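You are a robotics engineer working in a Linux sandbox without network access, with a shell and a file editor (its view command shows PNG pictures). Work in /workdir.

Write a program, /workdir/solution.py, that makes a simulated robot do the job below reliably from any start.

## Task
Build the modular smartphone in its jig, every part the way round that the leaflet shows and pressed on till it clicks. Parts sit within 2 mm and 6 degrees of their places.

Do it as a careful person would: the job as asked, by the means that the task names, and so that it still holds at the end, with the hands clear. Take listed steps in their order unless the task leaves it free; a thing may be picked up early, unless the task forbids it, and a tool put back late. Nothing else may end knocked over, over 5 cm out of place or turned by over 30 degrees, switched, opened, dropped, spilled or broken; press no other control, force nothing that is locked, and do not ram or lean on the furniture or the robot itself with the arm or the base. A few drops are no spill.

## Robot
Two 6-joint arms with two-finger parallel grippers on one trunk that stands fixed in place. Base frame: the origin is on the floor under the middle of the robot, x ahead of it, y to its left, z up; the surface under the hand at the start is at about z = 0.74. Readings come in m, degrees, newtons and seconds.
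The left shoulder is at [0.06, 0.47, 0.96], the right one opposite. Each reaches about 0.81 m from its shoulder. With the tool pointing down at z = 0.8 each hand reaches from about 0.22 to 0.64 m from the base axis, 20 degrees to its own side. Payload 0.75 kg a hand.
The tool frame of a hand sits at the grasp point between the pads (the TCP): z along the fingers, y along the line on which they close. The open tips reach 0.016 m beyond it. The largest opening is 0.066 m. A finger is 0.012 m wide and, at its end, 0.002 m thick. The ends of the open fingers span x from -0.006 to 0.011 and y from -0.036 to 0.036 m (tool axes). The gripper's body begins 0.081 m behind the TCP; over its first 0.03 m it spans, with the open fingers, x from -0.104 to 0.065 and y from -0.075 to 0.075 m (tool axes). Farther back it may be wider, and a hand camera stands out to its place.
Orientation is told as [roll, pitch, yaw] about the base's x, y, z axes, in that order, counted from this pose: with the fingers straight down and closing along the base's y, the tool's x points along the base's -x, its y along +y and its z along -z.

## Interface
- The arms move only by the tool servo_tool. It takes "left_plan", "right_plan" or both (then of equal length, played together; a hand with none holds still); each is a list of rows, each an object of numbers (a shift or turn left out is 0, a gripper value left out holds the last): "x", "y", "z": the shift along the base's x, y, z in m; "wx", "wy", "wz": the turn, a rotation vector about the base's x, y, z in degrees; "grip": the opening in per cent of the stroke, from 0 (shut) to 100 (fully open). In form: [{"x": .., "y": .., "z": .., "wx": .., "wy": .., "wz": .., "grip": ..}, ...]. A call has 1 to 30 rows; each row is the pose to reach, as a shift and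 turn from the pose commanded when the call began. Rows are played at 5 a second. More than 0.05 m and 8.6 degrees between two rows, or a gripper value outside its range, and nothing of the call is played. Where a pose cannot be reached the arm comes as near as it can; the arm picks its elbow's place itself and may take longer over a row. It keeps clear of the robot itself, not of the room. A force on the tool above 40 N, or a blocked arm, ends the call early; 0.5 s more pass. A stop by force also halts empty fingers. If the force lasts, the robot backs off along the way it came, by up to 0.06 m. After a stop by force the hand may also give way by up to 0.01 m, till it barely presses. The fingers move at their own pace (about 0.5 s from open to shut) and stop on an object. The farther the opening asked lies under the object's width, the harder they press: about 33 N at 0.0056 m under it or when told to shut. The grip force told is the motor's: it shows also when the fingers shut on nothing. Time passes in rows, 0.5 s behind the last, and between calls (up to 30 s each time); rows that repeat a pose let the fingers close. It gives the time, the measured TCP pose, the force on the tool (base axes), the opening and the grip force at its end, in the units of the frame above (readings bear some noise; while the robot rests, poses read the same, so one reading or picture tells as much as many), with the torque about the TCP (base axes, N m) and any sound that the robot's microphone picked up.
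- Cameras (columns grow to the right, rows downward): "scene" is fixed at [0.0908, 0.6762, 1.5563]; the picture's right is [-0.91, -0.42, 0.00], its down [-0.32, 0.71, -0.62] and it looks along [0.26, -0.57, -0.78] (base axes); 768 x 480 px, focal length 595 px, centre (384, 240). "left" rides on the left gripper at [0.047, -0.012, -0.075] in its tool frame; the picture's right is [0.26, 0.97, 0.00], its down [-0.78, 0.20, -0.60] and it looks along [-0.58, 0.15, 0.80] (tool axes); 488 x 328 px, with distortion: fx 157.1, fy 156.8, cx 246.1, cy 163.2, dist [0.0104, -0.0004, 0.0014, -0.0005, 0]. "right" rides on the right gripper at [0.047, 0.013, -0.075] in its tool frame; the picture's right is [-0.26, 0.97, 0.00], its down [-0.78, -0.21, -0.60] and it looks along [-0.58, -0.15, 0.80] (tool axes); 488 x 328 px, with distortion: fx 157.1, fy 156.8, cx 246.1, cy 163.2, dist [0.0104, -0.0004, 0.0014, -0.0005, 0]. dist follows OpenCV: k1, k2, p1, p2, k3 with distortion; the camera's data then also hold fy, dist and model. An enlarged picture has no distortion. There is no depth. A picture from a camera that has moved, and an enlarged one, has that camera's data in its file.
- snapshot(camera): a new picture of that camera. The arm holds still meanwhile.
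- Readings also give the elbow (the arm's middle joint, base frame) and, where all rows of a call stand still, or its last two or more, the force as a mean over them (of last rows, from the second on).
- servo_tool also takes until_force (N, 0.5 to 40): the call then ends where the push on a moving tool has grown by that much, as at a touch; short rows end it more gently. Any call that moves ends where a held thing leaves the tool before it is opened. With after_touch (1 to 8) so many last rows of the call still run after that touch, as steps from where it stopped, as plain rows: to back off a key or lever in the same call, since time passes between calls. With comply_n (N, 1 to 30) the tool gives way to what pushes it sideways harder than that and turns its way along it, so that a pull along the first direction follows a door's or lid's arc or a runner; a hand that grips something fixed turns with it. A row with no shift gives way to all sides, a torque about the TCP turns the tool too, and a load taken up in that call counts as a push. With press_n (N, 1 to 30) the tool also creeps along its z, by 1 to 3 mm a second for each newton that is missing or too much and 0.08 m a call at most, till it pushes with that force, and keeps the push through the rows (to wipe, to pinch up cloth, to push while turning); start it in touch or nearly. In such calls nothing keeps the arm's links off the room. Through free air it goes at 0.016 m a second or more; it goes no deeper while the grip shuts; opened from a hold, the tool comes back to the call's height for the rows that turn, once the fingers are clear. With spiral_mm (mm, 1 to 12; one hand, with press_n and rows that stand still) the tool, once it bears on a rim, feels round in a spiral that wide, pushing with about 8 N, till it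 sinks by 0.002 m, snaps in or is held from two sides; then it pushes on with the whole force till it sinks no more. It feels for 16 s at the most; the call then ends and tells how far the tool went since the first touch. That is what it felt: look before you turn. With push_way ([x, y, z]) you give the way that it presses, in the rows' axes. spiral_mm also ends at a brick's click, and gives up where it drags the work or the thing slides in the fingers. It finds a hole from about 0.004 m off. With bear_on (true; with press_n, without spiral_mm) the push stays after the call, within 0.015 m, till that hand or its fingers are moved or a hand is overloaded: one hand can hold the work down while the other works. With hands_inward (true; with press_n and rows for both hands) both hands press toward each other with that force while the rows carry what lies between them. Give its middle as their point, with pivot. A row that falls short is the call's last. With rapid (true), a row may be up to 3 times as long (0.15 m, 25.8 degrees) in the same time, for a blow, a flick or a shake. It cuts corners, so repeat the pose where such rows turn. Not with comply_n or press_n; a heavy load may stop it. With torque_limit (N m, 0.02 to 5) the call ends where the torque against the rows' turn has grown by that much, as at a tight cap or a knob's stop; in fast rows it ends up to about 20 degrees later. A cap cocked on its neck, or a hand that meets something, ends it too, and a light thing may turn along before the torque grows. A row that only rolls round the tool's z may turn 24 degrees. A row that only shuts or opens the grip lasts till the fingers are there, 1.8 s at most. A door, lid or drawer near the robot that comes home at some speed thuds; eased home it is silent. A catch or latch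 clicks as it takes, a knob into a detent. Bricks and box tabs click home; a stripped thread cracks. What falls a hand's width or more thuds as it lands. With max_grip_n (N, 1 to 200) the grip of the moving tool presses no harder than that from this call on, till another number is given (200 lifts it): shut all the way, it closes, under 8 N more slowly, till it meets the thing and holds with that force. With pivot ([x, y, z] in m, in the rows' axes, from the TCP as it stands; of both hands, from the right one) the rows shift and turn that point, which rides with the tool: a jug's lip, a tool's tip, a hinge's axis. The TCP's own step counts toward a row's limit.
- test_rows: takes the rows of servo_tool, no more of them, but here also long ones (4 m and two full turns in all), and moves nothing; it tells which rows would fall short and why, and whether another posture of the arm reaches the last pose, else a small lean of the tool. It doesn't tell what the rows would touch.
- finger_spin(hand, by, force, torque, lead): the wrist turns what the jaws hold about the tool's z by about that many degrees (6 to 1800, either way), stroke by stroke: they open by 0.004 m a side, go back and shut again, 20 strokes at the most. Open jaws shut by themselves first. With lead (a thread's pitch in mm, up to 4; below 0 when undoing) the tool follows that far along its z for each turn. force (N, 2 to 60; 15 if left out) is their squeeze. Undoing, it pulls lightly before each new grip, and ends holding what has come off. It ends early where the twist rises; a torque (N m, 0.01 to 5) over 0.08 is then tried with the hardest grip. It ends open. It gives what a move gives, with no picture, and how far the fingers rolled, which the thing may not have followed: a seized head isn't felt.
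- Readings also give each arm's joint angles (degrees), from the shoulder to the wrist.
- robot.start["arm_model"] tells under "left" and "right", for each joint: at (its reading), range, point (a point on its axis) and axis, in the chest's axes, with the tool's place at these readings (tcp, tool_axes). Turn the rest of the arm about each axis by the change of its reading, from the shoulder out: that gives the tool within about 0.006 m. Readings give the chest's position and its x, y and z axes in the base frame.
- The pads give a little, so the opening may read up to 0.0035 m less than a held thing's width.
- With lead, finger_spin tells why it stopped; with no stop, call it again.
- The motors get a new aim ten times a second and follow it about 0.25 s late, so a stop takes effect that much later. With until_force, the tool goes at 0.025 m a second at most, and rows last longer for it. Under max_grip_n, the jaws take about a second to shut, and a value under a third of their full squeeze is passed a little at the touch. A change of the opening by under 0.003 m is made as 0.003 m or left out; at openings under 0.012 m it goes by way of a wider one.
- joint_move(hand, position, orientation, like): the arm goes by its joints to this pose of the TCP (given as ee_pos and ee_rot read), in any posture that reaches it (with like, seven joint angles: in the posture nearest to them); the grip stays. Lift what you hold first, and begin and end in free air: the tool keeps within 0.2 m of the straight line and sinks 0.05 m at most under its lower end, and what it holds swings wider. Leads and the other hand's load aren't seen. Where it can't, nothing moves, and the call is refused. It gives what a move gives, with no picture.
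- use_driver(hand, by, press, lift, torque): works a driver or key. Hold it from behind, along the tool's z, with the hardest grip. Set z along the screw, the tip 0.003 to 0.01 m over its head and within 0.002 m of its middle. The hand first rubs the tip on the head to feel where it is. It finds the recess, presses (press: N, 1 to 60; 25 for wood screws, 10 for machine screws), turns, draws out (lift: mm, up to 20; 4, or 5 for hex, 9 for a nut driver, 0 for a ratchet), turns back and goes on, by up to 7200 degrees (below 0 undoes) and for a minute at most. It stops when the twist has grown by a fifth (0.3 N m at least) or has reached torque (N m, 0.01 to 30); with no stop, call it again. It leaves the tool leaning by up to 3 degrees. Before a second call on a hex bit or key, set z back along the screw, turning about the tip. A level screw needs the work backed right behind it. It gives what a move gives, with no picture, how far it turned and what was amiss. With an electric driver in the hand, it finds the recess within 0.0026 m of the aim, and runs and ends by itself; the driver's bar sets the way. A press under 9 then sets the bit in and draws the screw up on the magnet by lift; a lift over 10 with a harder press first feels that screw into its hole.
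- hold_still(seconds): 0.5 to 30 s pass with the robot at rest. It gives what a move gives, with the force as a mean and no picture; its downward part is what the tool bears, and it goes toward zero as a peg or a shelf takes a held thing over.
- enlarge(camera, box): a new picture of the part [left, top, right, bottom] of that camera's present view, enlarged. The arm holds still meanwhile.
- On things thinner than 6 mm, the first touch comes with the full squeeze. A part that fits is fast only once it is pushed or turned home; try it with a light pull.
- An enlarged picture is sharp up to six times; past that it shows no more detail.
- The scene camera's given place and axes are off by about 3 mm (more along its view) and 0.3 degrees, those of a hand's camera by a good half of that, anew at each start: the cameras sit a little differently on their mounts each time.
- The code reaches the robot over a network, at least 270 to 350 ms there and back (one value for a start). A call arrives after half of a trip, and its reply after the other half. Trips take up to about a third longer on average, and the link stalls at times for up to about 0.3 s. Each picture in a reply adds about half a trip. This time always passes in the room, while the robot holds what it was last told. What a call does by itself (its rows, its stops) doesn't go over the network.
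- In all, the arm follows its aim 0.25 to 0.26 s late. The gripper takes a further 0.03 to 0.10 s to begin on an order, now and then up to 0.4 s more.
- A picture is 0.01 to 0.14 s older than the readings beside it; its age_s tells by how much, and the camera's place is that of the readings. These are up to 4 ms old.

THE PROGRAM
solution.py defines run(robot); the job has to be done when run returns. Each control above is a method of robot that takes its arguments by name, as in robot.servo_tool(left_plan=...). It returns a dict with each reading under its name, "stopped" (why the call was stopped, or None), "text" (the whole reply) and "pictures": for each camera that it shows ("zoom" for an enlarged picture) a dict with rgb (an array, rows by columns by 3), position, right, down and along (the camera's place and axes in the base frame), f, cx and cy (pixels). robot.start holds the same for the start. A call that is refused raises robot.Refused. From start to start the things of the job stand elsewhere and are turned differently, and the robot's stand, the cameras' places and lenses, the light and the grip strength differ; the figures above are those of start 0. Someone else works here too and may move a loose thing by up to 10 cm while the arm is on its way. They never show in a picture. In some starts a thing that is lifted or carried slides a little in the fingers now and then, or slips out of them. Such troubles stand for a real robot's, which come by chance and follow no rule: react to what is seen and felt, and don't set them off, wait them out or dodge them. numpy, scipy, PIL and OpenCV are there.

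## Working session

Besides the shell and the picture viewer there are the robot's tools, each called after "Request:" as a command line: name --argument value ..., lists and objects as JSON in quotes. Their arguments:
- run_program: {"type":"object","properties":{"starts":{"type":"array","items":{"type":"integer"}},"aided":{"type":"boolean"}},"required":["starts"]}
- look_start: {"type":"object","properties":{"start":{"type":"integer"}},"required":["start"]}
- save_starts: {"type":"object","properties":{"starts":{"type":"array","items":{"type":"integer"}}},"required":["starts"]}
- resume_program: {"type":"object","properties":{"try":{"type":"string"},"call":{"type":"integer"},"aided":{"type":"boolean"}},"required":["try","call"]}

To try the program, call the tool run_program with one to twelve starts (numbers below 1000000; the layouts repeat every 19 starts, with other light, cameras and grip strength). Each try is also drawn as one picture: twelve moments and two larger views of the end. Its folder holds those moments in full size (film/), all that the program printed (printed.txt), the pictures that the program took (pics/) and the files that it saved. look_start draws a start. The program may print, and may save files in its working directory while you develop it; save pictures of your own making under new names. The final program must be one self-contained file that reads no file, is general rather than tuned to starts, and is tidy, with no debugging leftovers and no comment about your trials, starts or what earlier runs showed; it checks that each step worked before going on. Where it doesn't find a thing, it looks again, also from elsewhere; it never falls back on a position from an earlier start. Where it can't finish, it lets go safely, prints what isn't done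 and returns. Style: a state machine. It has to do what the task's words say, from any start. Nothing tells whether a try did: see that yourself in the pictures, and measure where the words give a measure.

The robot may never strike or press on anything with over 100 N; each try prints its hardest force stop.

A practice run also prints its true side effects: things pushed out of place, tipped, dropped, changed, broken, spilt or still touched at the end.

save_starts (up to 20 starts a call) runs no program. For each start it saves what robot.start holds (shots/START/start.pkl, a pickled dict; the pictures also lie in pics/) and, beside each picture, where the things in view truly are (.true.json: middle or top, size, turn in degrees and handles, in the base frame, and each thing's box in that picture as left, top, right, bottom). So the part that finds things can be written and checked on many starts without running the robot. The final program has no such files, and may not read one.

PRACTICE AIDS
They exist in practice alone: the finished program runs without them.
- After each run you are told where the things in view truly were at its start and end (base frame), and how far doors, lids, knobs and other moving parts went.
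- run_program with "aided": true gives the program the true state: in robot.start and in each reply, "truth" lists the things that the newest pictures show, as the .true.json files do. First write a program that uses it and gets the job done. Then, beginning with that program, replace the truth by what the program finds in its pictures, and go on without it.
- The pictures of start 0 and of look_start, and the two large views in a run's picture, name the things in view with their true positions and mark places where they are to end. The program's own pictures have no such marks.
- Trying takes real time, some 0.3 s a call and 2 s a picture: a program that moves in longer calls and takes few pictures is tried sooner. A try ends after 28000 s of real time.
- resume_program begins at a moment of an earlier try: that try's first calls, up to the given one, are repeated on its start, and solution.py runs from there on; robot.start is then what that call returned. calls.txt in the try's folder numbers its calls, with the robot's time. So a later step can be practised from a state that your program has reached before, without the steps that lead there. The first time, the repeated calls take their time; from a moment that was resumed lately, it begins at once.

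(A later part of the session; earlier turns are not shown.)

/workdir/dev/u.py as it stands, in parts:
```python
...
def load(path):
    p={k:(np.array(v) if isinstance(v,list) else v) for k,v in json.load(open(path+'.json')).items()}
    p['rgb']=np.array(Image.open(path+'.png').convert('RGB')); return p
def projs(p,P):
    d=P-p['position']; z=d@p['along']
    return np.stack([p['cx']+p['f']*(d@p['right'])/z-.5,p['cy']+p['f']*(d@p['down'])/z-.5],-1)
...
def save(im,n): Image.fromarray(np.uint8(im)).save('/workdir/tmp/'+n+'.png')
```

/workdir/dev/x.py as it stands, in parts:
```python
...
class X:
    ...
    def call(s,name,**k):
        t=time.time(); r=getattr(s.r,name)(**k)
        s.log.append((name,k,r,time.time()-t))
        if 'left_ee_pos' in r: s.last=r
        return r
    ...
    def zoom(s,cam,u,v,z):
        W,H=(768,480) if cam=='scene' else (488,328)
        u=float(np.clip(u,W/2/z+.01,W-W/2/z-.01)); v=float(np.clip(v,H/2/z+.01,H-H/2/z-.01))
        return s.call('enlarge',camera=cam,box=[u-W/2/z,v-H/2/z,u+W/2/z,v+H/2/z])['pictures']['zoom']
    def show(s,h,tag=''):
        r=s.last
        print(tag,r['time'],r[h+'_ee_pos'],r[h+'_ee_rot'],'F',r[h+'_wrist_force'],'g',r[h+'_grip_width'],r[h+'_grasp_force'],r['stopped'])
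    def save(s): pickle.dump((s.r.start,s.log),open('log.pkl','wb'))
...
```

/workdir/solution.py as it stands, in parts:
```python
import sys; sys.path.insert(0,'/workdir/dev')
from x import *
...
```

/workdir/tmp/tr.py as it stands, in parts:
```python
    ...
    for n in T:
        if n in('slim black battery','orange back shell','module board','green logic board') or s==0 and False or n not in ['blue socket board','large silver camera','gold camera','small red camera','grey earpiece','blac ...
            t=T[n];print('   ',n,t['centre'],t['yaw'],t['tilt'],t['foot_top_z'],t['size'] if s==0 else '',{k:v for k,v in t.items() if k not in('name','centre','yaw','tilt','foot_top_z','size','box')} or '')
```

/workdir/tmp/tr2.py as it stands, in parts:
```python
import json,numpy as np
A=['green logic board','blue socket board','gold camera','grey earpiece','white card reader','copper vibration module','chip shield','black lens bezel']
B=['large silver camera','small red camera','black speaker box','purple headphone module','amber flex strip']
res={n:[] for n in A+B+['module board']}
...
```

View /workdir/tmp/a.png

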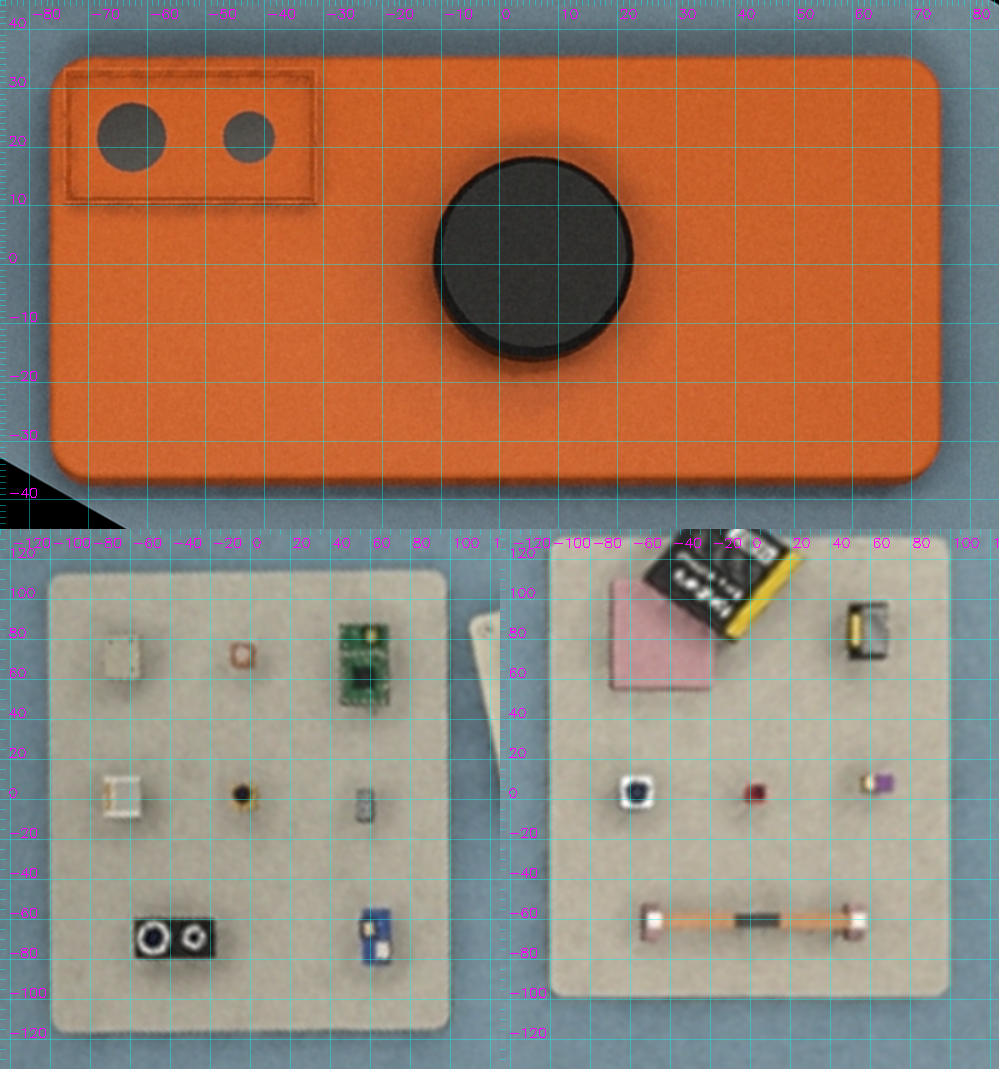

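```bash
cd /workdir
cat > dev/p0_head.py <<'E'
"""Builds the modular smartphone in its jig.

The things of the job are described as small solid models. Their edges are
fitted to the pictures, which tells where a hand truly is, where a part lies and
how it sits in the fingers. A state machine takes the parts in the leaflet's
order: find, pick, set into the pocket, press till it clicks, check.

Lengths are in mm, poses are 4 x 4 matrices in the base frame.
"""
import copy
import itertools

import cv2
import numpy as np
from scipy.spatial import ConvexHull
from scipy.spatial.transform import Rotation

UP = np.array([0.0, 0.0, 1.0])


# ---------------------------------------------------------------- geometry

def pose(at=(0, 0, 0), turn=None):
    matrix = np.eye(4)
    matrix[:3, 3] = at
    if turn is not None:
        matrix[:3, :3] = turn
    return matrix


def about(axis, degrees):
    """The turn about the x, y or z axis."""
    return Rotation.from_euler(axis, degrees, degrees=True).as_matrix()


def flat(x, y, z, yaw=0.0):
    return pose((x, y, z), about("z", yaw))


def inverse(matrix):
    return pose(-matrix[:3, :3].T @ matrix[:3, 3], matrix[:3, :3].T)


def apply(matrix, points):
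    return np.asarray(points, float) @ matrix[:3, :3].T + matrix[:3, 3]


def to_vector(matrix):
    """A pose as its shift and its rotation vector in degrees."""
    return np.r_[matrix[:3, 3], Rotation.from_matrix(matrix[:3, :3]).as_rotvec(degrees=True)]


def from_vector(vector):
    return pose(vector[:3], Rotation.from_rotvec(vector[3:], degrees=True).as_matrix())


def yaw_of(matrix):
    return np.degrees(np.arctan2(matrix[1, 0], matrix[0, 0]))


def tilt_of(matrix):
    return np.degrees(np.arccos(np.clip(matrix[2, 2], -1, 1)))


def wrap(degrees, period=360.0):
    return (degrees + period / 2) % period - period / 2


def unit(vectors):
    return vectors / (np.linalg.norm(vectors, axis=-1, keepdims=True) + 1e-12)

E
cat > dev/p1_models.tpl <<'E'

# ------------------------------------------------------------------ models

BLACK, SLATE, GREY, WHITE = (28, 28, 32), (70, 74, 84), (120, 122, 128), (200, 200, 205)
STEEL, GOLD, NAVY, PINK = (165, 165, 168), (200, 155, 50), (25, 35, 85), (175, 130, 145)
CREAM, BOARD, BENCH, ORANGE = (190, 186, 170), (165, 163, 156), (100, 130, 155), (200, 95, 40)


class Solid:
    """A convex solid between two rings of corners. A shiny one may look light or dark;
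    of a vague one only the bulk is known, so it hides things but its edges aren't used."""

    def __init__(self, low, high, colour, shiny=False, vague=False):
        self.corners = np.vstack([low, high]).astype(float)
        self.colour, self.shiny, self.vague = np.array(colour, float), shiny, vague
        self.planes = np.unique(ConvexHull(self.corners).equations.round(5), axis=0)
        n = len(low)
        edges = [(n + i, n + (i + 1) % n) for i in range(n)]
        if np.linalg.norm(self.corners[0] - self.corners[n]) > 0.35:
            edges += [(i, (i + 1) % n) for i in range(n)]
            edges += [(i, n + i) for i in range(n) if n == 4]
        self.edges = np.array(edges)


def ring(x, y, length, width, z, radius=0.0):
    """The corners of a rectangle, rounded by radius."""
    arc = np.radians(np.linspace(0, 90, 4 if radius < 3 else 8) if radius else [45])
    points = [(x + sx * (length / 2 - radius) + radius * np.cos(a + k * np.pi / 2),
               y + sy * (width / 2 - radius) + radius * np.sin(a + k * np.pi / 2), z)
              for k, (sx, sy) in enumerate([(1, 1), (-1, 1), (-1, -1), (1, -1)]) for a in arc]
    return np.array(points)


def block(x, y, length, width, bottom, top, colour, radius=0.0, **looks):
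    return Solid(ring(x, y, length, width, bottom, radius), ring(x, y, length, width, top, radius), colour, **looks)


def disc(x, y, diameter, bottom, top, colour, **looks):
    angles = np.linspace(0, 2 * np.pi, 32 if diameter > 8 else 16, endpoint=False)
    rim = np.c_[x + diameter / 2 * np.cos(angles), y + diameter / 2 * np.sin(angles), np.zeros(len(angles))]
    return Solid(rim + bottom * UP, rim + top * UP, colour, **looks)


def fence(x, y, length, width, bottom, top, colour, play=<play=0.3>, wall=<wall=1.0>, crest=<crest=0.3>, **looks):
    """The four bevelled walls of a pocket for a part of that length and width."""
    def corners(out, z):
        return ring(x, y, length + 2 * out, width + 2 * out, z)
    foot = corners(play, bottom), corners(play + wall, bottom)
    head = corners(play + wall - crest, top), corners(play + wall, top)
    return [Solid(*[[inner[i], inner[i - 1], outer[i - 1], outer[i]] for inner, outer in (foot, head)], colour, **looks)
            for i in range(4)]


def camera_module(size, height, colour, lens, glass, top):
    return [block(0, 0, size, size, 0, height, colour, shiny=colour == STEEL),
            disc(0, 0, lens, height, top, BLACK), disc(0, 0, glass, top, top + 0.05, NAVY)]


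def plug_socket(x, y, z):
    return fence(x, y, <sockx=6.6>, <socky=7>, z, z + <sockh=1.6>, BLACK) + [block(x, y, 3, 5, z, z + <sockpad=0.3>, GOLD)]


def contact(x, length, z, width=3.0):
    return block(x, 0, width, length, z, z + 0.1, GOLD)


# Each part has its origin in the middle of its underside, and the phone's axes: x along the
# phone away from its cameras, y across it toward the rear cameras.
SHAPES = {
    "battery": [block(0, 0, 56, 60, 0, <bath=5.4>, (42, 42, 48)),
                block(<bandx=-24.5>, 0, <bandl=6.5>, <bandw=59>, <bath>, <bath> + 0.1, (190, 160, 40)),
                block(<barx=-4>, <bary=-18>, <barl=24>, <barw=9>, <bath>, <bath> + 0.1, WHITE)],
    "logic board": [block(0, 0, 24, 40, 0, <logh=3>, (35, 85, 58)),
                    block(<chipx=0>, <chipy=-7>, <chipl=12>, <chipl>, <logh>, <logh> + <chiph=0.3>, BLACK),
                    *fence(<shx=0>, <shy=-7>, 18, 22, <logh>, <logh> + <shfh=1.6>, STEEL, shiny=True),
                    *plug_socket(<lsx=4.5>, <lsy=14>, <logh>)],
    "silver camera": camera_module(15, <silh=6>, STEEL, <sill=12.4>, <silg=7.2>, <silt=6.8>),
    "gold camera": camera_module(12, <golh=5.4>, (185, 145, 45), <goll=10>, <golg=5.8>, <golt=6.2>),
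    "earpiece": [block(0, 0, 8, 16, 0, <earh=5>, SLATE), block(0, 0, <earl=5.4>, <earw=12>, <earh>, <earh> + 0.1, (135, 142, 155))],
    "red camera": camera_module(9, <redh=5>, (160, 35, 30), <redl=7.4>, <redg=4.3>, <redt=5.8>),
    "chip shield": [block(0, 0, 18, 22, 0, <shih=4>, STEEL, shiny=True),
                    *[disc(x, y, <shid=1.4>, <shih>, <shih> + 0.05, BLACK) for x in (-<shix=5>, <shix>) for y in (-<shiy=7>, 0, <shiy>)]],
    "vibration module": [block(0, 0, 11, 11, 0, <vibh=4.2>, (170, 95, 45)), disc(0, 0, <vibd=7>, <vibh>, <vibh> + 0.1, STEEL)],
    "headphone module": [block(0, 0, 14, 8, 0, <heah=5.4>, (110, 55, 150)), contact(<heax=-5>, <heal=6>, <heah>)],
    "socket board": [block(0, 0, 14, 28, 0, <soch=3>, (45, 75, 150)),
                     block(<usbx=3.5>, <usby=-7>, <usbl=7>, <usbw=8.6>, <soch>, <usbh=6>, STEEL, 1.0, shiny=True),
                     *plug_socket(<ssx=-3.5>, <ssy=4>, <soch>)],
    "card reader": [block(0, 0, 18, 20, 0, <carh=4>, WHITE), contact(<carx=-7>, <carl=15>, <carh>),
                    block(<cplx=2>, 0, <cpll=12.6>, <cplw=15>, <carh>, <carh> + 0.1, STEEL, shiny=True)],
    "speaker": [block(0, 0, 18, 28, 0, <speh=5.4>, BLACK), contact(<spex=-7>, <spel=14>, <speh>),
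                block(<grix=2>, 0, <gril=11>, <griw=22>, <speh>, <speh> + 0.1, (135, 142, 155))],
    "flex strip": [block(0, 0, <flexl=100>, <flexw=7>, <flexz=3>, <flexz> + 0.3, (175, 105, 35)),
                   block(0, 0, <stil=22>, <flexw>, <flexz>, <stih=6>, SLATE),
                   *[block(x, 0, <plul=6.6>, <pluw=7>, 0, <flexz>, BLACK) for x in (-<plux=50.2>, <plux>)],
                   *[block(x, 0, <plul>, <pluw>, <flexz>, <pluh=3.8>, STEEL, shiny=True) for x in (-<plux>, <plux>)]],
    "back shell": [block(0, 0, 152, 72, 0, <sheh=11>, ORANGE, <sher=7>),
                   disc(<knox=6>, 0, <knod=34>, <knob=17>, <knot=22>, BLACK), disc(<knox>, 0, 24, <sheh>, <knob>, BLACK, vague=True),
                   disc(-62, 22, <hol1=12>, <sheh>, <sheh> + 0.05, (55, 55, 55)), disc(-42, 22, <hol2=9>, <sheh>, <sheh> + 0.05, (55, 55, 55))],
    "lens bezel": [block(0, 0, 40, 20, 0, <bezh=3.6>, BLACK, <bezr=1>),
                   *[disc(x, 0, d, <bezh>, <bezh> + 0.2, WHITE) for x, d in ((-10, <bez1=15>), (10, <bez2=10>))],
                   *[disc(x, 0, d, <bezh>, <bezh> + 0.3, NAVY) for x, d in ((-10, <bez3=12.4>), (10, <bez4=7.4>))]],
}
SIZES = {name: solids[0].corners.max(0) * (2, 2, 1) for name, solids in SHAPES.items()}

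# The middles of the pockets in the frame, whose origin is the middle of its floor.
POCKETS = {
    "battery": (0, 0), "logic board": (<p1x=-45>, <p1y=-10>), "silver camera": (<p2x=-62>, <p2y=22>), "gold camera": (<p3x=-42>, <p3y=22>),
    "earpiece": (<p4x=-66.5>, <p4y=-1>), "red camera": (<p5x=-66>, <p5y=-23>), "vibration module": (<p6x=63>, <p6y=-24>),
    "headphone module": (<p7x=62.5>, <p7y=24>), "socket board": (<p8x=63.5>, <p8y=0>), "card reader": (<p9x=42>, <p9y=20.5>), "speaker": (<pax=42>, <pay=-17>),
}
FLOOR_HEIGHT = <floorh=17>


def jig_shape():
    plate, rim = <jigz=-3>, <rimz=1>
    solids = [block(0, 0, <jigl=196>, <jigw=112>, -FLOOR_HEIGHT, plate, CREAM, <jigr=6>),
              block(0, 0, <nestl=154>, <nestw=74>, plate, plate + 0.1, (85, 82, 72)),
              *fence(0, 0, <nestl>, <nestw>, plate, rim, CREAM, 0, <rimw=5.5>, <rimw>),
              block(0, 0, 152, 72, plate, <frz=-0.1>, BLACK, <frr=7>), block(0, 0, <flol=148.6>, <flow=68.6>, -0.3, 0, GREY, <flor=5.5>)]
    for side in (-1, 1):
        solids += [block(0, side * <lipy=33.6>, <lipl=134>, <lipt=1.2>, 0, <liph=3>, SLATE, vague=True),
                   block(side * <lipx=73.6>, 0, <lipt>, <lipw=54>, 0, <liph>, SLATE, vague=True)]
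        solids += [disc(side * 90, y, 8, plate, plate + <scrh=1>, STEEL, vague=True) for y in (-48, 48)]
    for name, (x, y) in POCKETS.items():
        length, width, _ = SIZES[name]
        solids += fence(x, y, length, width, 0, <wallh=1.6>, BLACK)
        if name in ("silver camera", "gold camera", "earpiece", "red camera", "vibration module"):
            solids.append(block(x, y, <padw=3.2>, <padw>, 0, 0.1, GOLD))
        else:
            solids.append(block(x - length / 2 + <padin=2.2>, y, <padw>, <padf=0.6> * width, 0, 0.1, GOLD))
    return solids


# Where the parts are laid out on the posts of the two boards.
BOARDS = {
    "left board": {"logic board": (60, 65), "socket board": (65, -70), "gold camera": (0, 0), "earpiece": (60, -5),
                   "card reader": (-60, 0), "vibration module": (0, 70), "chip shield": (-60, 70), "lens bezel": (-35, -70)},
    "right board": {"silver camera": (-60, -15), "red camera": (0, -15), "speaker": (55, 65),
                    "headphone module": (60, -10), "flex strip": (0, -78)},
}
BOARD_TOP, POST_TOP = <boardh=4>, 12.0


def board_shape(name):
    solids = [block(0, 0, 200, 230, 0, BOARD_TOP, BOARD, <boardr=8>)]
    for part, (x, y) in BOARDS[name].items():
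        length, width, _ = SIZES[part]
        posts = [(x - 50, y, 8, 16), (x + 50, y, 8, 16)] if part == "flex strip" else [(x, y, length - 4, width - 4)]
        solids += [block(*post, BOARD_TOP, POST_TOP, PINK, vague=True) for post in posts]
    if name == "right board":
        solids.append(block(<pinkx=-45>, <pinky=65>, <pinkl=50>, <pinkw=54>, BOARD_TOP, POST_TOP, PINK))
    return solids


SHAPES["jig"] = jig_shape()
SHAPES.update({name: board_shape(name) for name in BOARDS})

# The fingertips' straight ends, in the tool's axes.
TIP_X, TIP_Z, TIP_WIDTH = <tipx=2.5>, 16.0, <tipw=10>


def finger_shape(side):
    """A finger whose inner face lies in the plane y = 0, and that stands out to one side."""
    def section(z, back, front, inner, outer, back_outer, front_outer):
        return [(back, side * inner, z), (front, side * inner, z), (front_outer, side * outer, z), (back_outer, side * outer, z)]
    back, front = TIP_X - TIP_WIDTH / 2, TIP_X + TIP_WIDTH / 2
    end = section(TIP_Z, back, front, <fi0=0>, <fo0=1.6>, back, front)
    root = section(-30, <fb1=-11>, <ff1=19>, <fi1=0>, <fo1=21>, <fb1>, <ff2=19>)
    return [Solid(root, end, BLACK),
            Solid(section(-75, -24, 36, 0, 40, -24, 36), section(-27, -11, 24, 0, 30, -11, 24), BLACK, vague=True)]


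FINGERS = {side: finger_shape(side) for side in (-1, 1)}


class Body:
    def __init__(self, name, at, solids=None):
        self.name, self.pose, self.solids = name, at, solids or SHAPES[name]

    def moved(self, at):
        return Body(self.name, at, self.solids)


def fingers(tool, opening):
    return [Body("finger", tool @ pose((0, side * opening / 2, 0)), FINGERS[side]) for side in (-1, 1)]

E
cat > dev/p2_vision.py <<'E'

# ------------------------------------------------------------------ vision

class Picture:
    """A picture without distortion, and the pose of the camera that took it."""

    def __init__(self, data):
        self.rgb = data["rgb"].astype(np.float32)
        self.size = np.array(self.rgb.shape[1::-1])
        self.f, self.centre = data["f"], np.array([data["cx"], data["cy"]]) - 0.5
        axes = Rotation.from_matrix(np.array([data["right"], data["down"], data["along"]]).T)
        self.pose = pose(1000 * np.array(data["position"]), axes.as_matrix())

    def moved(self, at):
        other = copy.copy(self)
        other.pose = at
        return other

    def project(self, points):
        """The pixels of points, and their depths."""
        local = apply(inverse(self.pose), points)
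        return self.centre + self.f * local[..., :2] / np.maximum(local[..., 2:], 1.0), local[..., 2]

    def rays(self, pixels):
        return np.c_[(pixels - self.centre) / self.f, np.ones(len(pixels))] @ self.pose[:3, :3].T

    def shows(self, points, margin=3):
        pixels, depth = self.project(points)
        return (depth > 15) & np.all((pixels > margin) & (pixels < self.size - 1 - margin), axis=-1)

    def colours(self, pixels):
        pixels = pixels.astype(np.float32)
        return cv2.remap(self.rgb, pixels[..., 0], pixels[..., 1], cv2.INTER_CUBIC, borderMode=cv2.BORDER_REPLICATE)


class Cast:
    """What the models say a camera sees at some pixels."""

    def __init__(self, picture, pixels, bodies):
        count = len(pixels)
        self.depth, self.body = np.full(count, np.inf), np.full(count, -1)
        self.colour = np.tile(np.array(BENCH, float), (count, 1))
        self.shiny, self.vague = np.zeros(count, bool), np.zeros(count, bool)
        rays, (us, vs) = picture.rays(pixels), pixels.T.copy()
        for number, body in enumerate(bodies):
            to_camera = inverse(picture.pose) @ body.pose
            eye, local_rays = inverse(to_camera)[:3, 3], rays @ body.pose[:3, :3]
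            for solid in body.solids:
                corners = apply(to_camera, solid.corners)
                if corners[:, 2].max() < 1:
                    continue
                outline = picture.centre + picture.f * corners[:, :2] / np.maximum(corners[:, 2:], 0.01)
                low, high = outline.min(0), outline.max(0)
                near = np.flatnonzero((us >= low[0]) & (us <= high[0]) & (vs >= low[1]) & (vs <= high[1]))
                if len(near):
                    self.meet(solid, number, body.pose[2, :3], eye, local_rays[near], near)

    def meet(self, solid, number, up, eye, rays, near):
        slope = solid.planes[:, :3] @ rays.T + 1e-12
        reach = -(solid.planes[:, :3] @ eye + solid.planes[:, 3])[:, None] / slope
        entries = np.where(slope < 0, reach, -np.inf)
        enter, leave = entries.max(0), np.where(slope > 0, reach, np.inf).min(0)
        hit = (enter < leave) & (enter > 0) & (enter < self.depth[near])
        light = 0.7 + 0.3 * np.maximum(solid.planes[:, :3] @ up, 0)
        index = near[hit]
        self.depth[index], self.body[index] = enter[hit], number
        self.colour[index] = solid.colour * light[entries[:, hit].argmax(0), None]
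        self.shiny[index], self.vague[index] = solid.shiny, solid.vague


class Edges:
    """Points on the visible edges of some bodies, with the change of colour across each."""

    def __init__(self, picture, bodies, others, spacing=4.0):
        starts, ends, owner = [], [], []
        for number, body in enumerate(bodies):
            for solid in body.solids:
                if not solid.vague:
                    corners = apply(body.pose, solid.corners)
                    starts.append(corners[solid.edges[:, 0]])
                    ends.append(corners[solid.edges[:, 1]])
                    owner.append(np.full(len(solid.edges), number))
        starts, ends, owner = np.vstack(starts), np.vstack(ends), np.concatenate(owner)
        depth = np.maximum(picture.project((starts + ends) / 2)[1], 80)
        lengths = np.linalg.norm(ends - starts, axis=1) * picture.f / depth / spacing
        counts = (lengths + np.arange(len(lengths)) * 0.618 % 1).astype(int)
        edge = np.repeat(np.arange(len(counts)), counts)
        share = (np.arange(len(edge)) - (np.cumsum(counts) - counts)[edge] + 0.5) / counts[edge]
        points = starts[edge] + share[:, None] * (ends - starts)[edge]
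        inside = picture.shows(points)
        edge, share, points = edge[inside], share[inside], points[inside]
        pixels, depth = picture.project(points)
        along = unit(picture.project(points + 0.1 * unit((ends - starts)[edge]))[0] - pixels)
        normals = along[:, ::-1] * (1, -1)
        seen = Cast(picture, np.vstack([pixels + step * normals for step in (0, -1.2, 1.2)]), bodies + others)
        colour, body = seen.colour.reshape(3, -1, 3), seen.body.reshape(3, -1)
        contrast = colour[2] - colour[1]
        keep = ((seen.depth[:len(points)] > depth - 0.08) & ~seen.vague.reshape(3, -1).any(0)
                & (np.linalg.norm(contrast, axis=1) > 0.36 * (colour[1:].mean((0, 2)) + 40))
                & np.any(body[1:] == owner[edge], axis=0))
        shiny = seen.shiny.reshape(3, -1)[1:]
        self.either_way = (shiny.any(0) & (np.where(shiny[..., None], 999, colour[1:]).min((0, 2)) > 65))[keep]
        self.points, self.normals, self.contrast = points[keep], normals[keep], unit(contrast[keep])
        self.owner, self.edge, self.share = owner[edge][keep], edge[keep], share[keep]

    def find(self, picture, points, reach):
        """How far along its normal the picture shows each point's edge, and how clearly (0 to 1)."""
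        steps = np.arange(-np.ceil(reach) - 2, np.ceil(reach) + 2.1)
        lines = picture.project(points)[0][:, None] + steps[:, None] * self.normals[:, None]
        along = self.normals[:, None, ::-1] * (1, -1)
        profile = sum(picture.colours(lines + k * along) for k in (-1, 0, 1)) / 3
        change = (profile[:, 2:] - profile[:, :-2]) / (profile.mean((1, 2), keepdims=True) + 40)
        total = np.linalg.norm(change, axis=2)
        wanted = np.einsum("nsc,nc->ns", change, self.contrast)
        score = np.where(self.either_way[:, None], 0.7 * total, wanted - 0.4 * np.sqrt(np.maximum(total ** 2 - wanted ** 2, 0)))
        before, middle, after = score[:, :-2], score[:, 1:-1], score[:, 2:]
        clear = np.where((middle > before) & (middle >= after), np.clip((middle - 0.04) / 0.16, 0, 1), 0)
        best = np.argmax(clear * np.sqrt(np.abs(middle)) * np.exp(-(steps[2:-2] / reach) ** 2), axis=1)
        rows = np.arange(len(best))
        a, b, c = before[rows, best], middle[rows, best], after[rows, best]
        return steps[2:-2][best] + np.clip((c - a) / (2 * (2 * b - a - c) + 1e-9), -0.5, 0.5), clear[rows, best]

    def slopes(self, picture, points, frame):
        """The motion of each point along its normal, in pixels, per mm and degree that frame moves."""
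        local = apply(inverse(picture.pose), points)
        gradient = np.c_[self.normals, -np.sum(self.normals * local[:, :2], axis=1) / local[:, 2]] * picture.f / local[:, 2:]
        gradient = gradient @ picture.pose[:3, :3].T @ frame[:3, :3]
        return np.c_[gradient, np.radians(np.cross(apply(inverse(frame), points), gradient))]


class Fit:
    """Moves bodies as one till their edges lie on those of the pictures.

    views holds (picture, bodies, others); the others stay and only hide things. doubt is how far the
    bodies may be off along and about the axes of frame. The outcome is the motion in the base frame,
    the share of the edges that were found (score), their number and the doubt that remains.
    """

    def __init__(self, views, frame, doubt, reaches=(6, 3, 2)):
        self.motion, self.score, self.count, self.doubt = np.eye(4), 0.0, 0, np.array(doubt, float)
        self.found = {}
        prior, step = np.diag(1 / self.doubt ** 2), np.zeros(6)
        for reach in reaches:
            start = self.motion
            edges = [Edges(picture, [b.moved(start @ b.pose) for b in bodies], others) for picture, bodies, others in views]
            seen = [(view, e) for view, e in zip(views, edges) if len(e.points)]
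            if sum(len(e.points) for _, e in seen) < 10:
                self.score = 0.0
                return
            for _ in range(3):
                offsets, clarity, slopes = [], [], []
                for (picture, _, _), e in seen:
                    points = apply(self.motion @ inverse(start), e.points)
                    offset, clear = e.find(picture, points, reach)
                    offsets.append(offset), clarity.append(clear), slopes.append(e.slopes(picture, points, self.motion @ frame))
                offsets, clarity, slopes = np.concatenate(offsets), np.concatenate(clarity), np.vstack(slopes)
                change = np.zeros(6)
                for width in (reach, 0.6 * reach, 0.4 * reach, 0.3 * reach):
                    weights = clarity / (1 + ((offsets - slopes @ change) / width) ** 2) ** 2
                    information = slopes.T @ (weights[:, None] * slopes) + prior
                    change = np.linalg.solve(information, slopes.T @ (weights * offsets) - prior @ step)
                step = step + change
                self.motion = frame @ from_vector(step) @ inverse(frame)
        good = clarity * (np.abs(offsets - slopes @ change) < 1.0)
        self.score, self.count = good.mean(), len(good)
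        self.doubt = np.sqrt(np.diag(np.linalg.inv(information)))
        names = np.concatenate([np.array([b.name for b in view[1]])[e.owner] for view, e in seen])
        self.found = {name: good[names == name].mean() for name in set(names) if np.sum(names == name) >= 10}


def outlines(image, valid):
    """The colour gradients of a top view, levelled so that weak and strong edges count alike."""
    smooth = cv2.GaussianBlur(np.log(np.maximum(image, 0).astype(np.float32) + 30), (0, 0), 1.0)
    gradient = np.dstack([cv2.Sobel(smooth, cv2.CV_32F, *way, scale=0.125) for way in ((1, 0), (0, 1))])
    gradient /= np.sqrt(np.sum(gradient ** 2, axis=2, keepdims=True) + 0.06 ** 2)
    return gradient * cv2.erode(valid.astype(np.uint8), np.ones((5, 5)))[..., None]


def search(picture, bodies, hiding, middle, span, yaws, grain, count=1):
    """Slides and turns bodies about middle, over a top view of the picture with grain mm to the
    pixel. Returns the best (score, motion) pairs."""
    corners = np.vstack([apply(body.pose, solid.corners) for body in bodies for solid in body.solids])
    half = int(np.linalg.norm(corners[:, :2] - middle[:2], axis=1).max() / grain) + 5
    slide = int(span / grain)

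    def grid(cells):
        xs, ys = np.meshgrid(*[np.arange(-cells, cells + 1) * grain] * 2)
        return middle + np.dstack([xs, ys, 0 * xs])

    ground = grid(half + slide)
    pixels, valid = picture.project(ground)[0], picture.shows(ground, 1)
    if hiding:
        valid[valid] = Cast(picture, pixels[valid], hiding).body < 0
    fine = grain * picture.f / picture.project(middle)[1]
    soft = copy.copy(picture)
    soft.rgb = cv2.GaussianBlur(picture.rgb, (0, 0), max(0.3, 0.35 * fine))
    view = outlines(soft.colours(pixels), valid)
    patch = picture.project(grid(half))[0].reshape(-1, 2)
    shape, hits, model, drawn_at = (2 * half + 1,) * 2, [], None, None
    for yaw in yaws:
        turn = pose(middle) @ flat(0, 0, 0, yaw) @ pose(-middle)
        if model is None or abs(yaw - drawn_at) > 20:
            drawn = Cast(picture, patch, [body.moved(turn @ body.pose) for body in bodies])
            model, drawn_at = drawn.colour.reshape(*shape, 3).astype(np.float32), yaw
        turned = cv2.warpAffine(model, cv2.getRotationMatrix2D((half, half), drawn_at - yaw, 1), shape, borderValue=BENCH)
        template = outlines(turned, np.ones(shape, bool))
        match = sum(cv2.matchTemplate(view[..., k:k + 3], template[..., k:k + 3], cv2.TM_CCORR) for k in (0, 3))
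        match /= np.sum(template ** 2)
        for _ in range(count):
            _, score, _, (u, v) = cv2.minMaxLoc(match)
            hits.append((score, pose(((u - slide) * grain, (v - slide) * grain, 0)) @ turn))
            cv2.circle(match, (u, v), max(3, half // 2), -1, -1)
    return sorted(hits, key=lambda hit: -hit[0])[:count]

E
cat > dev/build.py <<'E'
import re,os,sys
D='/workdir/dev/'
def params(): return {m[1]:float(m[2]) for m in re.finditer(r'<(\w+)=(-?[\d.]+)>',open(D+'p1_models.tpl').read())}
def models(P=None,exact=False):
    P=P or params()
    return re.sub(r'<([a-z]\w+)(=-?[\d.]+)?>',lambda m:repr(float(P[m[1]])) if exact else '%g'%P[m[1]],open(D+'p1_models.tpl').read())
def setp(**kw):
    s=open(D+'p1_models.tpl').read()
    for k,v in kw.items():
        s,n=re.subn(r'<%s=-?[\d.]+>'%k,'<%s=%g>'%(k,v),s); assert n==1,k
    open(D+'p1_models.tpl','w').write(s)
def build():
    s=open(D+'p0_head.py').read()+models()
    for f in('p2_vision.py','p3_arm.py','p4_task.py'):
        if os.path.exists(D+f): s+=open(D+f).read()
    open(D+'sol.py','w').write(s.rstrip()+'\n'); return s
if __name__=='__main__': build()
E
cat > dev/v.py <<'E'
import sys; sys.path.insert(0,'/workdir/dev')
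import build; build.build()
from sol import *
import pickle,glob,json,time
from u import load,save
np.set_printoptions(precision=2,suppress=True,linewidth=200)
TN={'slim black battery':'battery','green logic board':'logic board','blue socket board':'socket board','large silver camera':'silver camera','gold camera':'gold camera','small red camera':'red camera','grey earpiece':'earpiece','black speaker box':'speaker','white card reader':'card reader','purple headphone module':'headphone module','copper vibration module':'vibration module','chip shield':'chip shield','amber flex strip':'flex strip','orange back shell':'back shell','black lens bezel':'lens bezel','smartphone frame':'jig'}
def truth(things):
    return {TN[t['name']]:flat(t['centre'][0]*1e3,t['centre'][1]*1e3,t['foot_top_z'][0]*1e3+(FLOOR_HEIGHT-14 if 'frame' in t['name'] else 0),t['yaw']) for t in things if t['name'] in TN}
def readpose(r,h): return pose(1e3*np.array(r[h+'_ee_pos']),Rotation.from_euler('xyz',r[h+'_ee_rot'],degrees=True).as_matrix()@np.diag([-1.,1,-1]))
def overlay(p,bodies,others=[],z=2,gamma=.8):
    im=cv2.resize((255*(p.rgb/255)**gamma).astype(np.uint8),None,fx=z,fy=z,interpolation=cv2.INTER_CUBIC)
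    e=Edges(p,bodies,others)
    if len(e.points):
        o,c=e.find(p,e.points,2)
        for q,a,b in zip(p.project(e.points)[0],o,c):
            cv2.circle(im,tuple(np.round(((q+.5)*z-.5)*16).astype(int).tolist()),14,(0,255,0) if abs(a)<1 and b>.3 else (255,0,0),-1,cv2.LINE_AA,4)
    return im
def render(p,bodies):
    W,H=p.size; uv=np.dstack(np.meshgrid(np.arange(W),np.arange(H))).reshape(-1,2).astype(float)
    return Cast(p,uv,bodies).colour.reshape(H,W,3)
def tile(ims,cols,name='a'):
    h=max(i.shape[0] for i in ims);w=max(i.shape[1] for i in ims)
    M=np.zeros((h*((len(ims)+cols-1)//cols),w*cols,3),np.uint8)
    for k,i in enumerate(ims): M[k//cols*h:k//cols*h+i.shape[0],k%cols*w:k%cols*w+i.shape[1]]=i
    save(M,name)
E
cat > tmp/t1.py <<'E'
import sys; sys.path.insert(0,'dev')
from v import *
CAM=pose((47.09,-11.61,-75.3),Rotation.from_matrix([[0.25608,-0.77672,-0.57544],[0.96665,0.20483,0.1537],[-0.00152,-0.59561,0.80327]]).as_matrix())
L=sorted(glob.glob('runs/006_start3/pics/*zoom.png'))
jig=Body('jig',flat(423,140,757,-90))
ims=[]
for f in [L[0],L[-15],L[-10],L[-7]]:
    p=Picture(load(f[:-4])); tool=p.pose@inverse(CAM); F=fingers(tool,66)
    t=time.time()
    (s,m),=search(p,[jig],F,jig.pose[:3,3],20,np.arange(-9,10,3),1.0)
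    t1=time.time()
    fit=Fit([(p,[jig.moved(m@jig.pose)],F)],jig.pose,[10,10,10,5,5,5],(12,6,3,2))
    M=fit.motion@m
    print(s,to_vector(inverse(jig.pose)@m@jig.pose),fit.score,fit.count,to_vector(inverse(jig.pose)@M@jig.pose),fit.doubt,t1-t,time.time()-t1)
    ims.append(overlay(p,[jig.moved(M@jig.pose)]+F,z=1.6))
tile(ims,2)
E
python3 tmp/t1.py
```

```text
0.3501548171043396 [-4. -3.  0.  0.  0.  0.] 0.5721367985775048 2409 [-4.47 -2.24  1.01 -5.26 -0.49  1.23] [0.02 0.02 0.04 0.06 0.06 0.03] 0.26370739936828613 0.29391980171203613
0.27496036887168884 [-4. -2.  0.  0.  0.  0.] 0.5630793281573777 1984 [-4.1  -1.08  4.23 -2.56 -3.36  1.16] [0.02 0.04 0.14 0.12 0.1  0.04] 0.24452877044677734 0.1863865852355957
0.4120675325393677 [-5. -1.  0.  0.  0.  0.] 0.7083459607041186 1547 [-5.21  0.2   0.99 -3.28 -0.53  1.49] [0.03 0.04 0.08 0.2  0.11 0.04] 0.22519874572753906 0.15238356590270996
0.26288625597953796 [-5. -5.  0.  0.  0.  3.] 0.520125660219147 2047 [-6.03 -2.86  1.42 -4.89 -0.09  0.9 ] [0.03 0.04 0.08 0.14 0.09 0.04] 0.20839858055114746 0.1898946762084961
```

View /workdir/tmp/a.png

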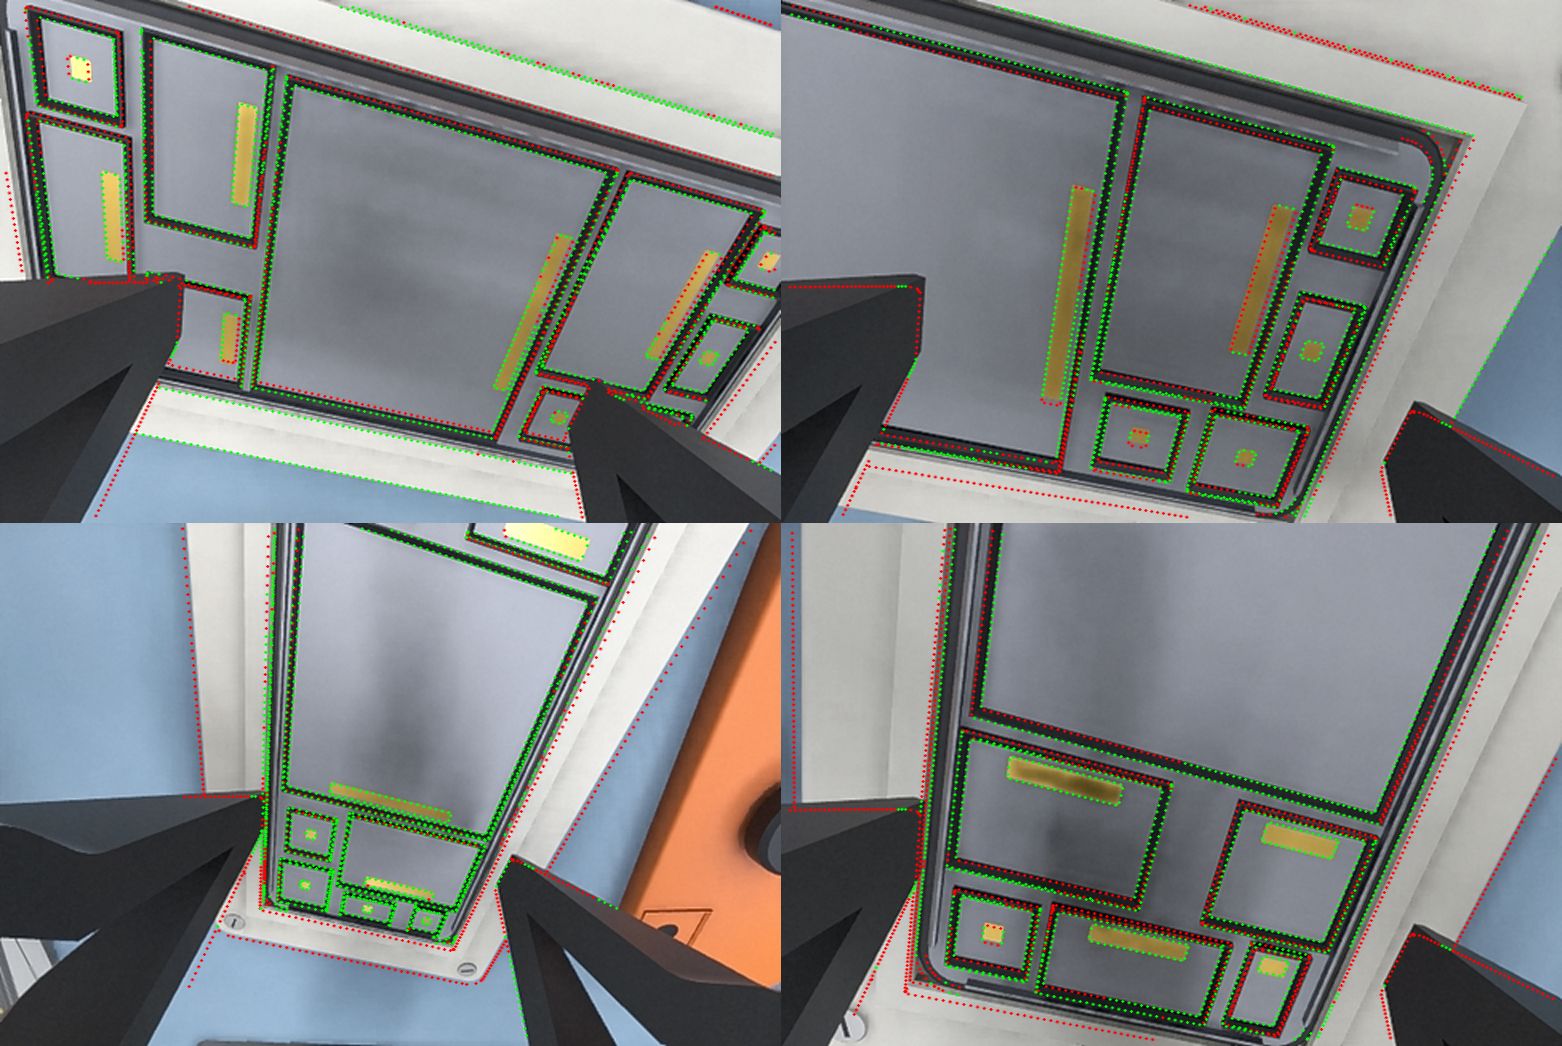

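```bash
cd /workdir; cat > dev/calib.py <<'E'
"""joint fit of template parameters. group = dict(views=[(picture,[(shape,pose)],others)], frame, doubt, M)"""
from v import *
import sol
def shapes(P):
    ns={}; exec(open('/workdir/dev/p0_head.py').read()+build.models(P,True),ns)
    S=dict(ns['SHAPES']); S['f-1']=ns['FINGERS'][-1]; S['f1']=ns['FINGERS'][1]; return S
def ends(solids):
    ss=[s for s in solids if not s.vague]
    return np.vstack([s.corners[s.edges[:,0]] for s in ss]),np.vstack([s.corners[s.edges[:,1]] for s in ss])
def calibrate(groups,names,reaches=(4,3,2,2),sigma=1.0,write=True):
    P=build.params(); P0=dict(P)
    for reach in reaches:
        S=shapes(P); E0={k:ends(v) for k,v in S.items()}; dE=[]
        for n in names:
            S2=shapes({**P,n:P[n]+.01}); dE.append({k:[(a-b)/.01 for a,b in zip(ends(v),E0[k])] for k,v in S2.items()})
        N=len(names); H=np.eye(N)/sigma**2; g=np.array([P0[n]-P[n] for n in names])/sigma**2; sc=[]
        for G in groups:
            mk=lambda:[(p,[Body(k,G['M']@T,S[k]) for k,T in bs],ot) for p,bs,ot in G['views']]
            fit=Fit(mk(),G['M']@G['frame'],G['doubt'],(reach,)); G['M']=fit.motion@G['M']; sc.append(fit.score); G['score']=fit.score
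            A=[];B=[];r=[];w=[]
            for p,bodies,ot in mk():
                e=Edges(p,bodies,ot)
                if not len(e.points): continue
                o,c=e.find(p,e.points,reach); gw=e.slopes(p,e.points,np.eye(4))[:,:3]
                J=np.zeros((len(o),N))
                for j in range(N):
                    a,b=[np.vstack([dE[j][b.name][i]@b.pose[:3,:3].T for b in bodies]) for i in(0,1)]
                    J[:,j]=np.sum(gw*(a[e.edge]*(1-e.share[:,None])+b[e.edge]*e.share[:,None]),1)
                A.append(e.slopes(p,e.points,G['M']@G['frame']));B.append(J);r.append(o);w.append(c/(1+(o/(.6*reach))**2)**2)
            A,B,r,w=np.vstack(A),np.vstack(B),np.concatenate(r),np.concatenate(w)
            Haa=A.T@(w[:,None]*A)+np.diag(1/np.array(G['doubt'],float)**2);Hab=A.T@(w[:,None]*B);K=np.linalg.solve(Haa,Hab)
            H+=B.T@(w[:,None]*B)-Hab.T@K; g+=B.T@(w*r)-K.T@(A.T@(w*r))
        d=np.linalg.solve(H,g)
        for n,x in zip(names,d): P[n]+=x
        print('reach',reach,'score %.3f min %.3f'%(np.mean(sc),np.min(sc)))
    sd=np.sqrt(np.diag(np.linalg.inv(H)))
    print(', '.join('%s %g>%.2f(%.2f)'%(n,P0[n],P[n],s) for n,s in zip(names,sd)))
    if write: build.setp(**{n:round(P[n],2) for n in names})
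    return shapes(P)
CAMS={'left':pose((47.09,-11.61,-75.3),Rotation.from_matrix([[0.25608,-0.77672,-0.57544],[0.96665,0.20483,0.1537],[-0.00152,-0.59561,0.80327]]).as_matrix())}
def tagged(run):
    st,log=pickle.load(open(glob.glob(f'/workdir/runs/{run}*/log.pkl')[0],'rb')); out=[]; last=st
    for n,k,r,t in log:
        if 'left_ee_pos' in r: last=r
        if 'tag' in k:
            h=k['camera']; out.append((k['tag'],h,Picture(r['pictures']['zoom']),readpose(last,h),last[h+'_grip_width']*1e3))
    return st,out
E
cat > tmp/c1.py <<'E'
import sys; sys.path.insert(0,'dev')
from calib import *
st,V=tagged('007')
groups=[]
for h in('left','right'):
    views=[]
    for tag,hh,p,tool,w in V:
        if tag=='finger' and hh==h and w>1:
            views.append((p.moved(inverse(tool)@p.pose),[('f%d'%s,pose((0,s*w/2,0))) for s in(-1,1)],[]))
    print(views[0][0].pose)
    G=dict(views=views,frame=pose((0,0,16)),doubt=[3,3,3,.2,.2,.2],M=np.eye(4))
    G['M']=Fit([(p,[Body(k,T,FINGERS[int(k[1:])]) for k,T in bs],[]) for p,bs,_ in views],G['frame'],G['doubt'],(16,10,6)).motion
    groups.append(G)
S=calibrate(groups,'tipw fi0 fo0 fb1 ff1 fi1 fo1 ff2'.split(),(8,8,6,4,3,2,2),sigma=3)
ims=[]
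for G in groups:
    print(to_vector(inverse(G['frame'])@G['M']@G['frame']))
    for p,bs,_ in G['views'][::2]: ims.append(overlay(p,[Body(k,G['M']@T,S[k]) for k,T in bs],z=1.05,gamma=.55))
tile(ims,3)
E
python3 tmp/c1.py
cat > tmp/c2.py <<'E'
import sys; sys.path.insert(0,'dev')
from calib import *
L=sorted(glob.glob('runs/006_start3/pics/*zoom.png'))
jig=Body('jig',flat(423,140,757,-90)); groups=[]
for f in [L[0]]+L[-15:-1]+['runs/005_start14/pics/0%s_zoom.png'%k for k in('15','20','24')]:
    if 'start14' in f: jig=Body('jig',flat(473,90,757,-90))
    p=Picture(load(f[:-4])); tool=p.pose@inverse(CAMS['left']); F=fingers(tool,62)
    (s,m),=search(p,[jig],F,jig.pose[:3,3],20,np.arange(-9,10,3),1.0)
    M=Fit([(p,[jig.moved(m@jig.pose)],F)],jig.pose,[10,10,10,5,5,5],(12,6,3,2)).motion@m
    groups.append(dict(views=[(p,[('jig',jig.pose)],F)],frame=jig.pose,doubt=[10,10,10,5,5,5],M=M))
for f in ['runs/005_start14/pics/005_zoom','runs/005_start14/pics/006_zoom','runs/003_start16/pics/007_zoom','runs/007_start3/pics/'+sorted(glob.glob('runs/007_start3/pics/*zoom.png'))[-1][-12:-4]]:
    jig=Body('jig',flat(*{'t14':(473,90),'t16':(473,240),'rt3':(423,140)}[f.split('/')[1][-3:]],757,-90)); p=Picture(load(f))
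    (s,m),=search(p,[jig],[],jig.pose[:3,3],20,[0],1.0); print(s,to_vector(m))
    if s>.2: groups.append(dict(views=[(p,[('jig',jig.pose)],[])],frame=jig.pose,doubt=[5,5,5,.3,.3,.3],M=m))
names='play wall wallh padw padin padf floorh jigz rimz jigl jigw nestl nestw rimw flol flow frr flor jigr'.split()+[f'p{k}{a}' for k in '123456789a' for a in 'xy']
S=calibrate(groups,names,(5,4,3,2,2))
tile([overlay(G['views'][0][0],[Body('jig',G['M']@G['frame'],S['jig'])],G['views'][0][2],z=1.6 if i<18 else 1) for i,G in enumerate(groups) if i in(1,6,11,20)],2,'b')
E
python3 tmp/c2.py
```

```text
[[  0.26  -0.78  -0.58  47.29]
 [  0.97   0.2    0.15 -11.52]
 [ -0.    -0.6    0.8  -75.34]
 [  0.     0.     0.     1.  ]]
[[ -0.26  -0.78  -0.58  46.01]
 [  0.97  -0.21  -0.15  12.53]
 [ -0.    -0.6    0.8  -76.03]
 [  0.     0.     0.     1.  ]]
reach 8 score 0.431 min 0.383
reach 8 score 0.700 min 0.659
reach 6 score 0.856 min 0.803
reach 4 score 0.854 min 0.799
reach 3 score 0.842 min 0.787
reach 2 score 0.832 min 0.782
reach 2 score 0.830 min 0.781
tipw 10>10.04(0.08), fi0 0>-0.08(0.02), fo0 1.6>1.53(0.10), fb1 -11>-16.98(0.36), ff1 19>14.63(2.43), fi1 0>4.25(0.11), fo1 21>21.96(0.46), ff2 19>17.84(0.22)
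[ 1.2   0.25  1.06 -0.12  1.53  0.14]
[-1.88  0.56  0.87 -0.32  1.36 -0.7 ]
0.7102600336074829 [-4.  0.  0.  0.  0.  0.]
0.6744705438613892 [-4.  0.  0.  0.  0.  0.]
0.655818521976471 [-2. -9.  0.  0.  0.  0.]
0.21736609935760498 [-2.  5.  0.  0.  0.  0.]
reach 5 score 0.625 min 0.219
reach 4 score 0.865 min 0.274
reach 3 score 0.881 min 0.267
reach 2 score 0.881 min 0.269
reach 2 score 0.880 min 0.267
play 0.3>0.26(0.00), wall 1>1.23(0.01), wallh 1.6>2.14(0.01), padw 3.2>3.09(0.01), padin 2.2>2.50(0.01), padf 0.6>0.60(0.00), floorh 17>17.00(1.00), jigz -3>-4.55(0.02), rimz 1>-0.43(0.02), jigl 196>195.71(0.04), jigw 112>111.81(0.03), nestl 154>154.07(0.03), nestw 74>74.09(0.02), rimw 5.5>5.32(0.01), flol 148.6>148.08(0.08), flow 68.6>68.19(0.08), frr 7>7.32(0.08), flor 5.5>5.10(0.13), jigr 6>5.99(0.13), p1x -45>-45.00(0.01), p1y -10>-10.01(0.01), p2x -62>-62.03(0.02), p2y 22>22.05(0.02), p3x -42>-42.02(0.02), p3y 22>22.04(0.02), p4x -66.5>-66.52(0.02), p4y -1>-1.00(0.02), p5x -66>-66.00(0.02), p5y -23>-23.02(0.02), p6x 63>62.98(0.02), p6y -24>-24.03(0.02), p7x 62.5>62.49(0.02), p7y 24>24.05(0.02), p8x 63.5>63.50(0.01), p8y 0>0.03(0.01), p9x 42>41.99(0.01), p9y 20.5>20.55(0.01), pax 42>41.99(0.01), pay -17>-16.99(0.01)
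```

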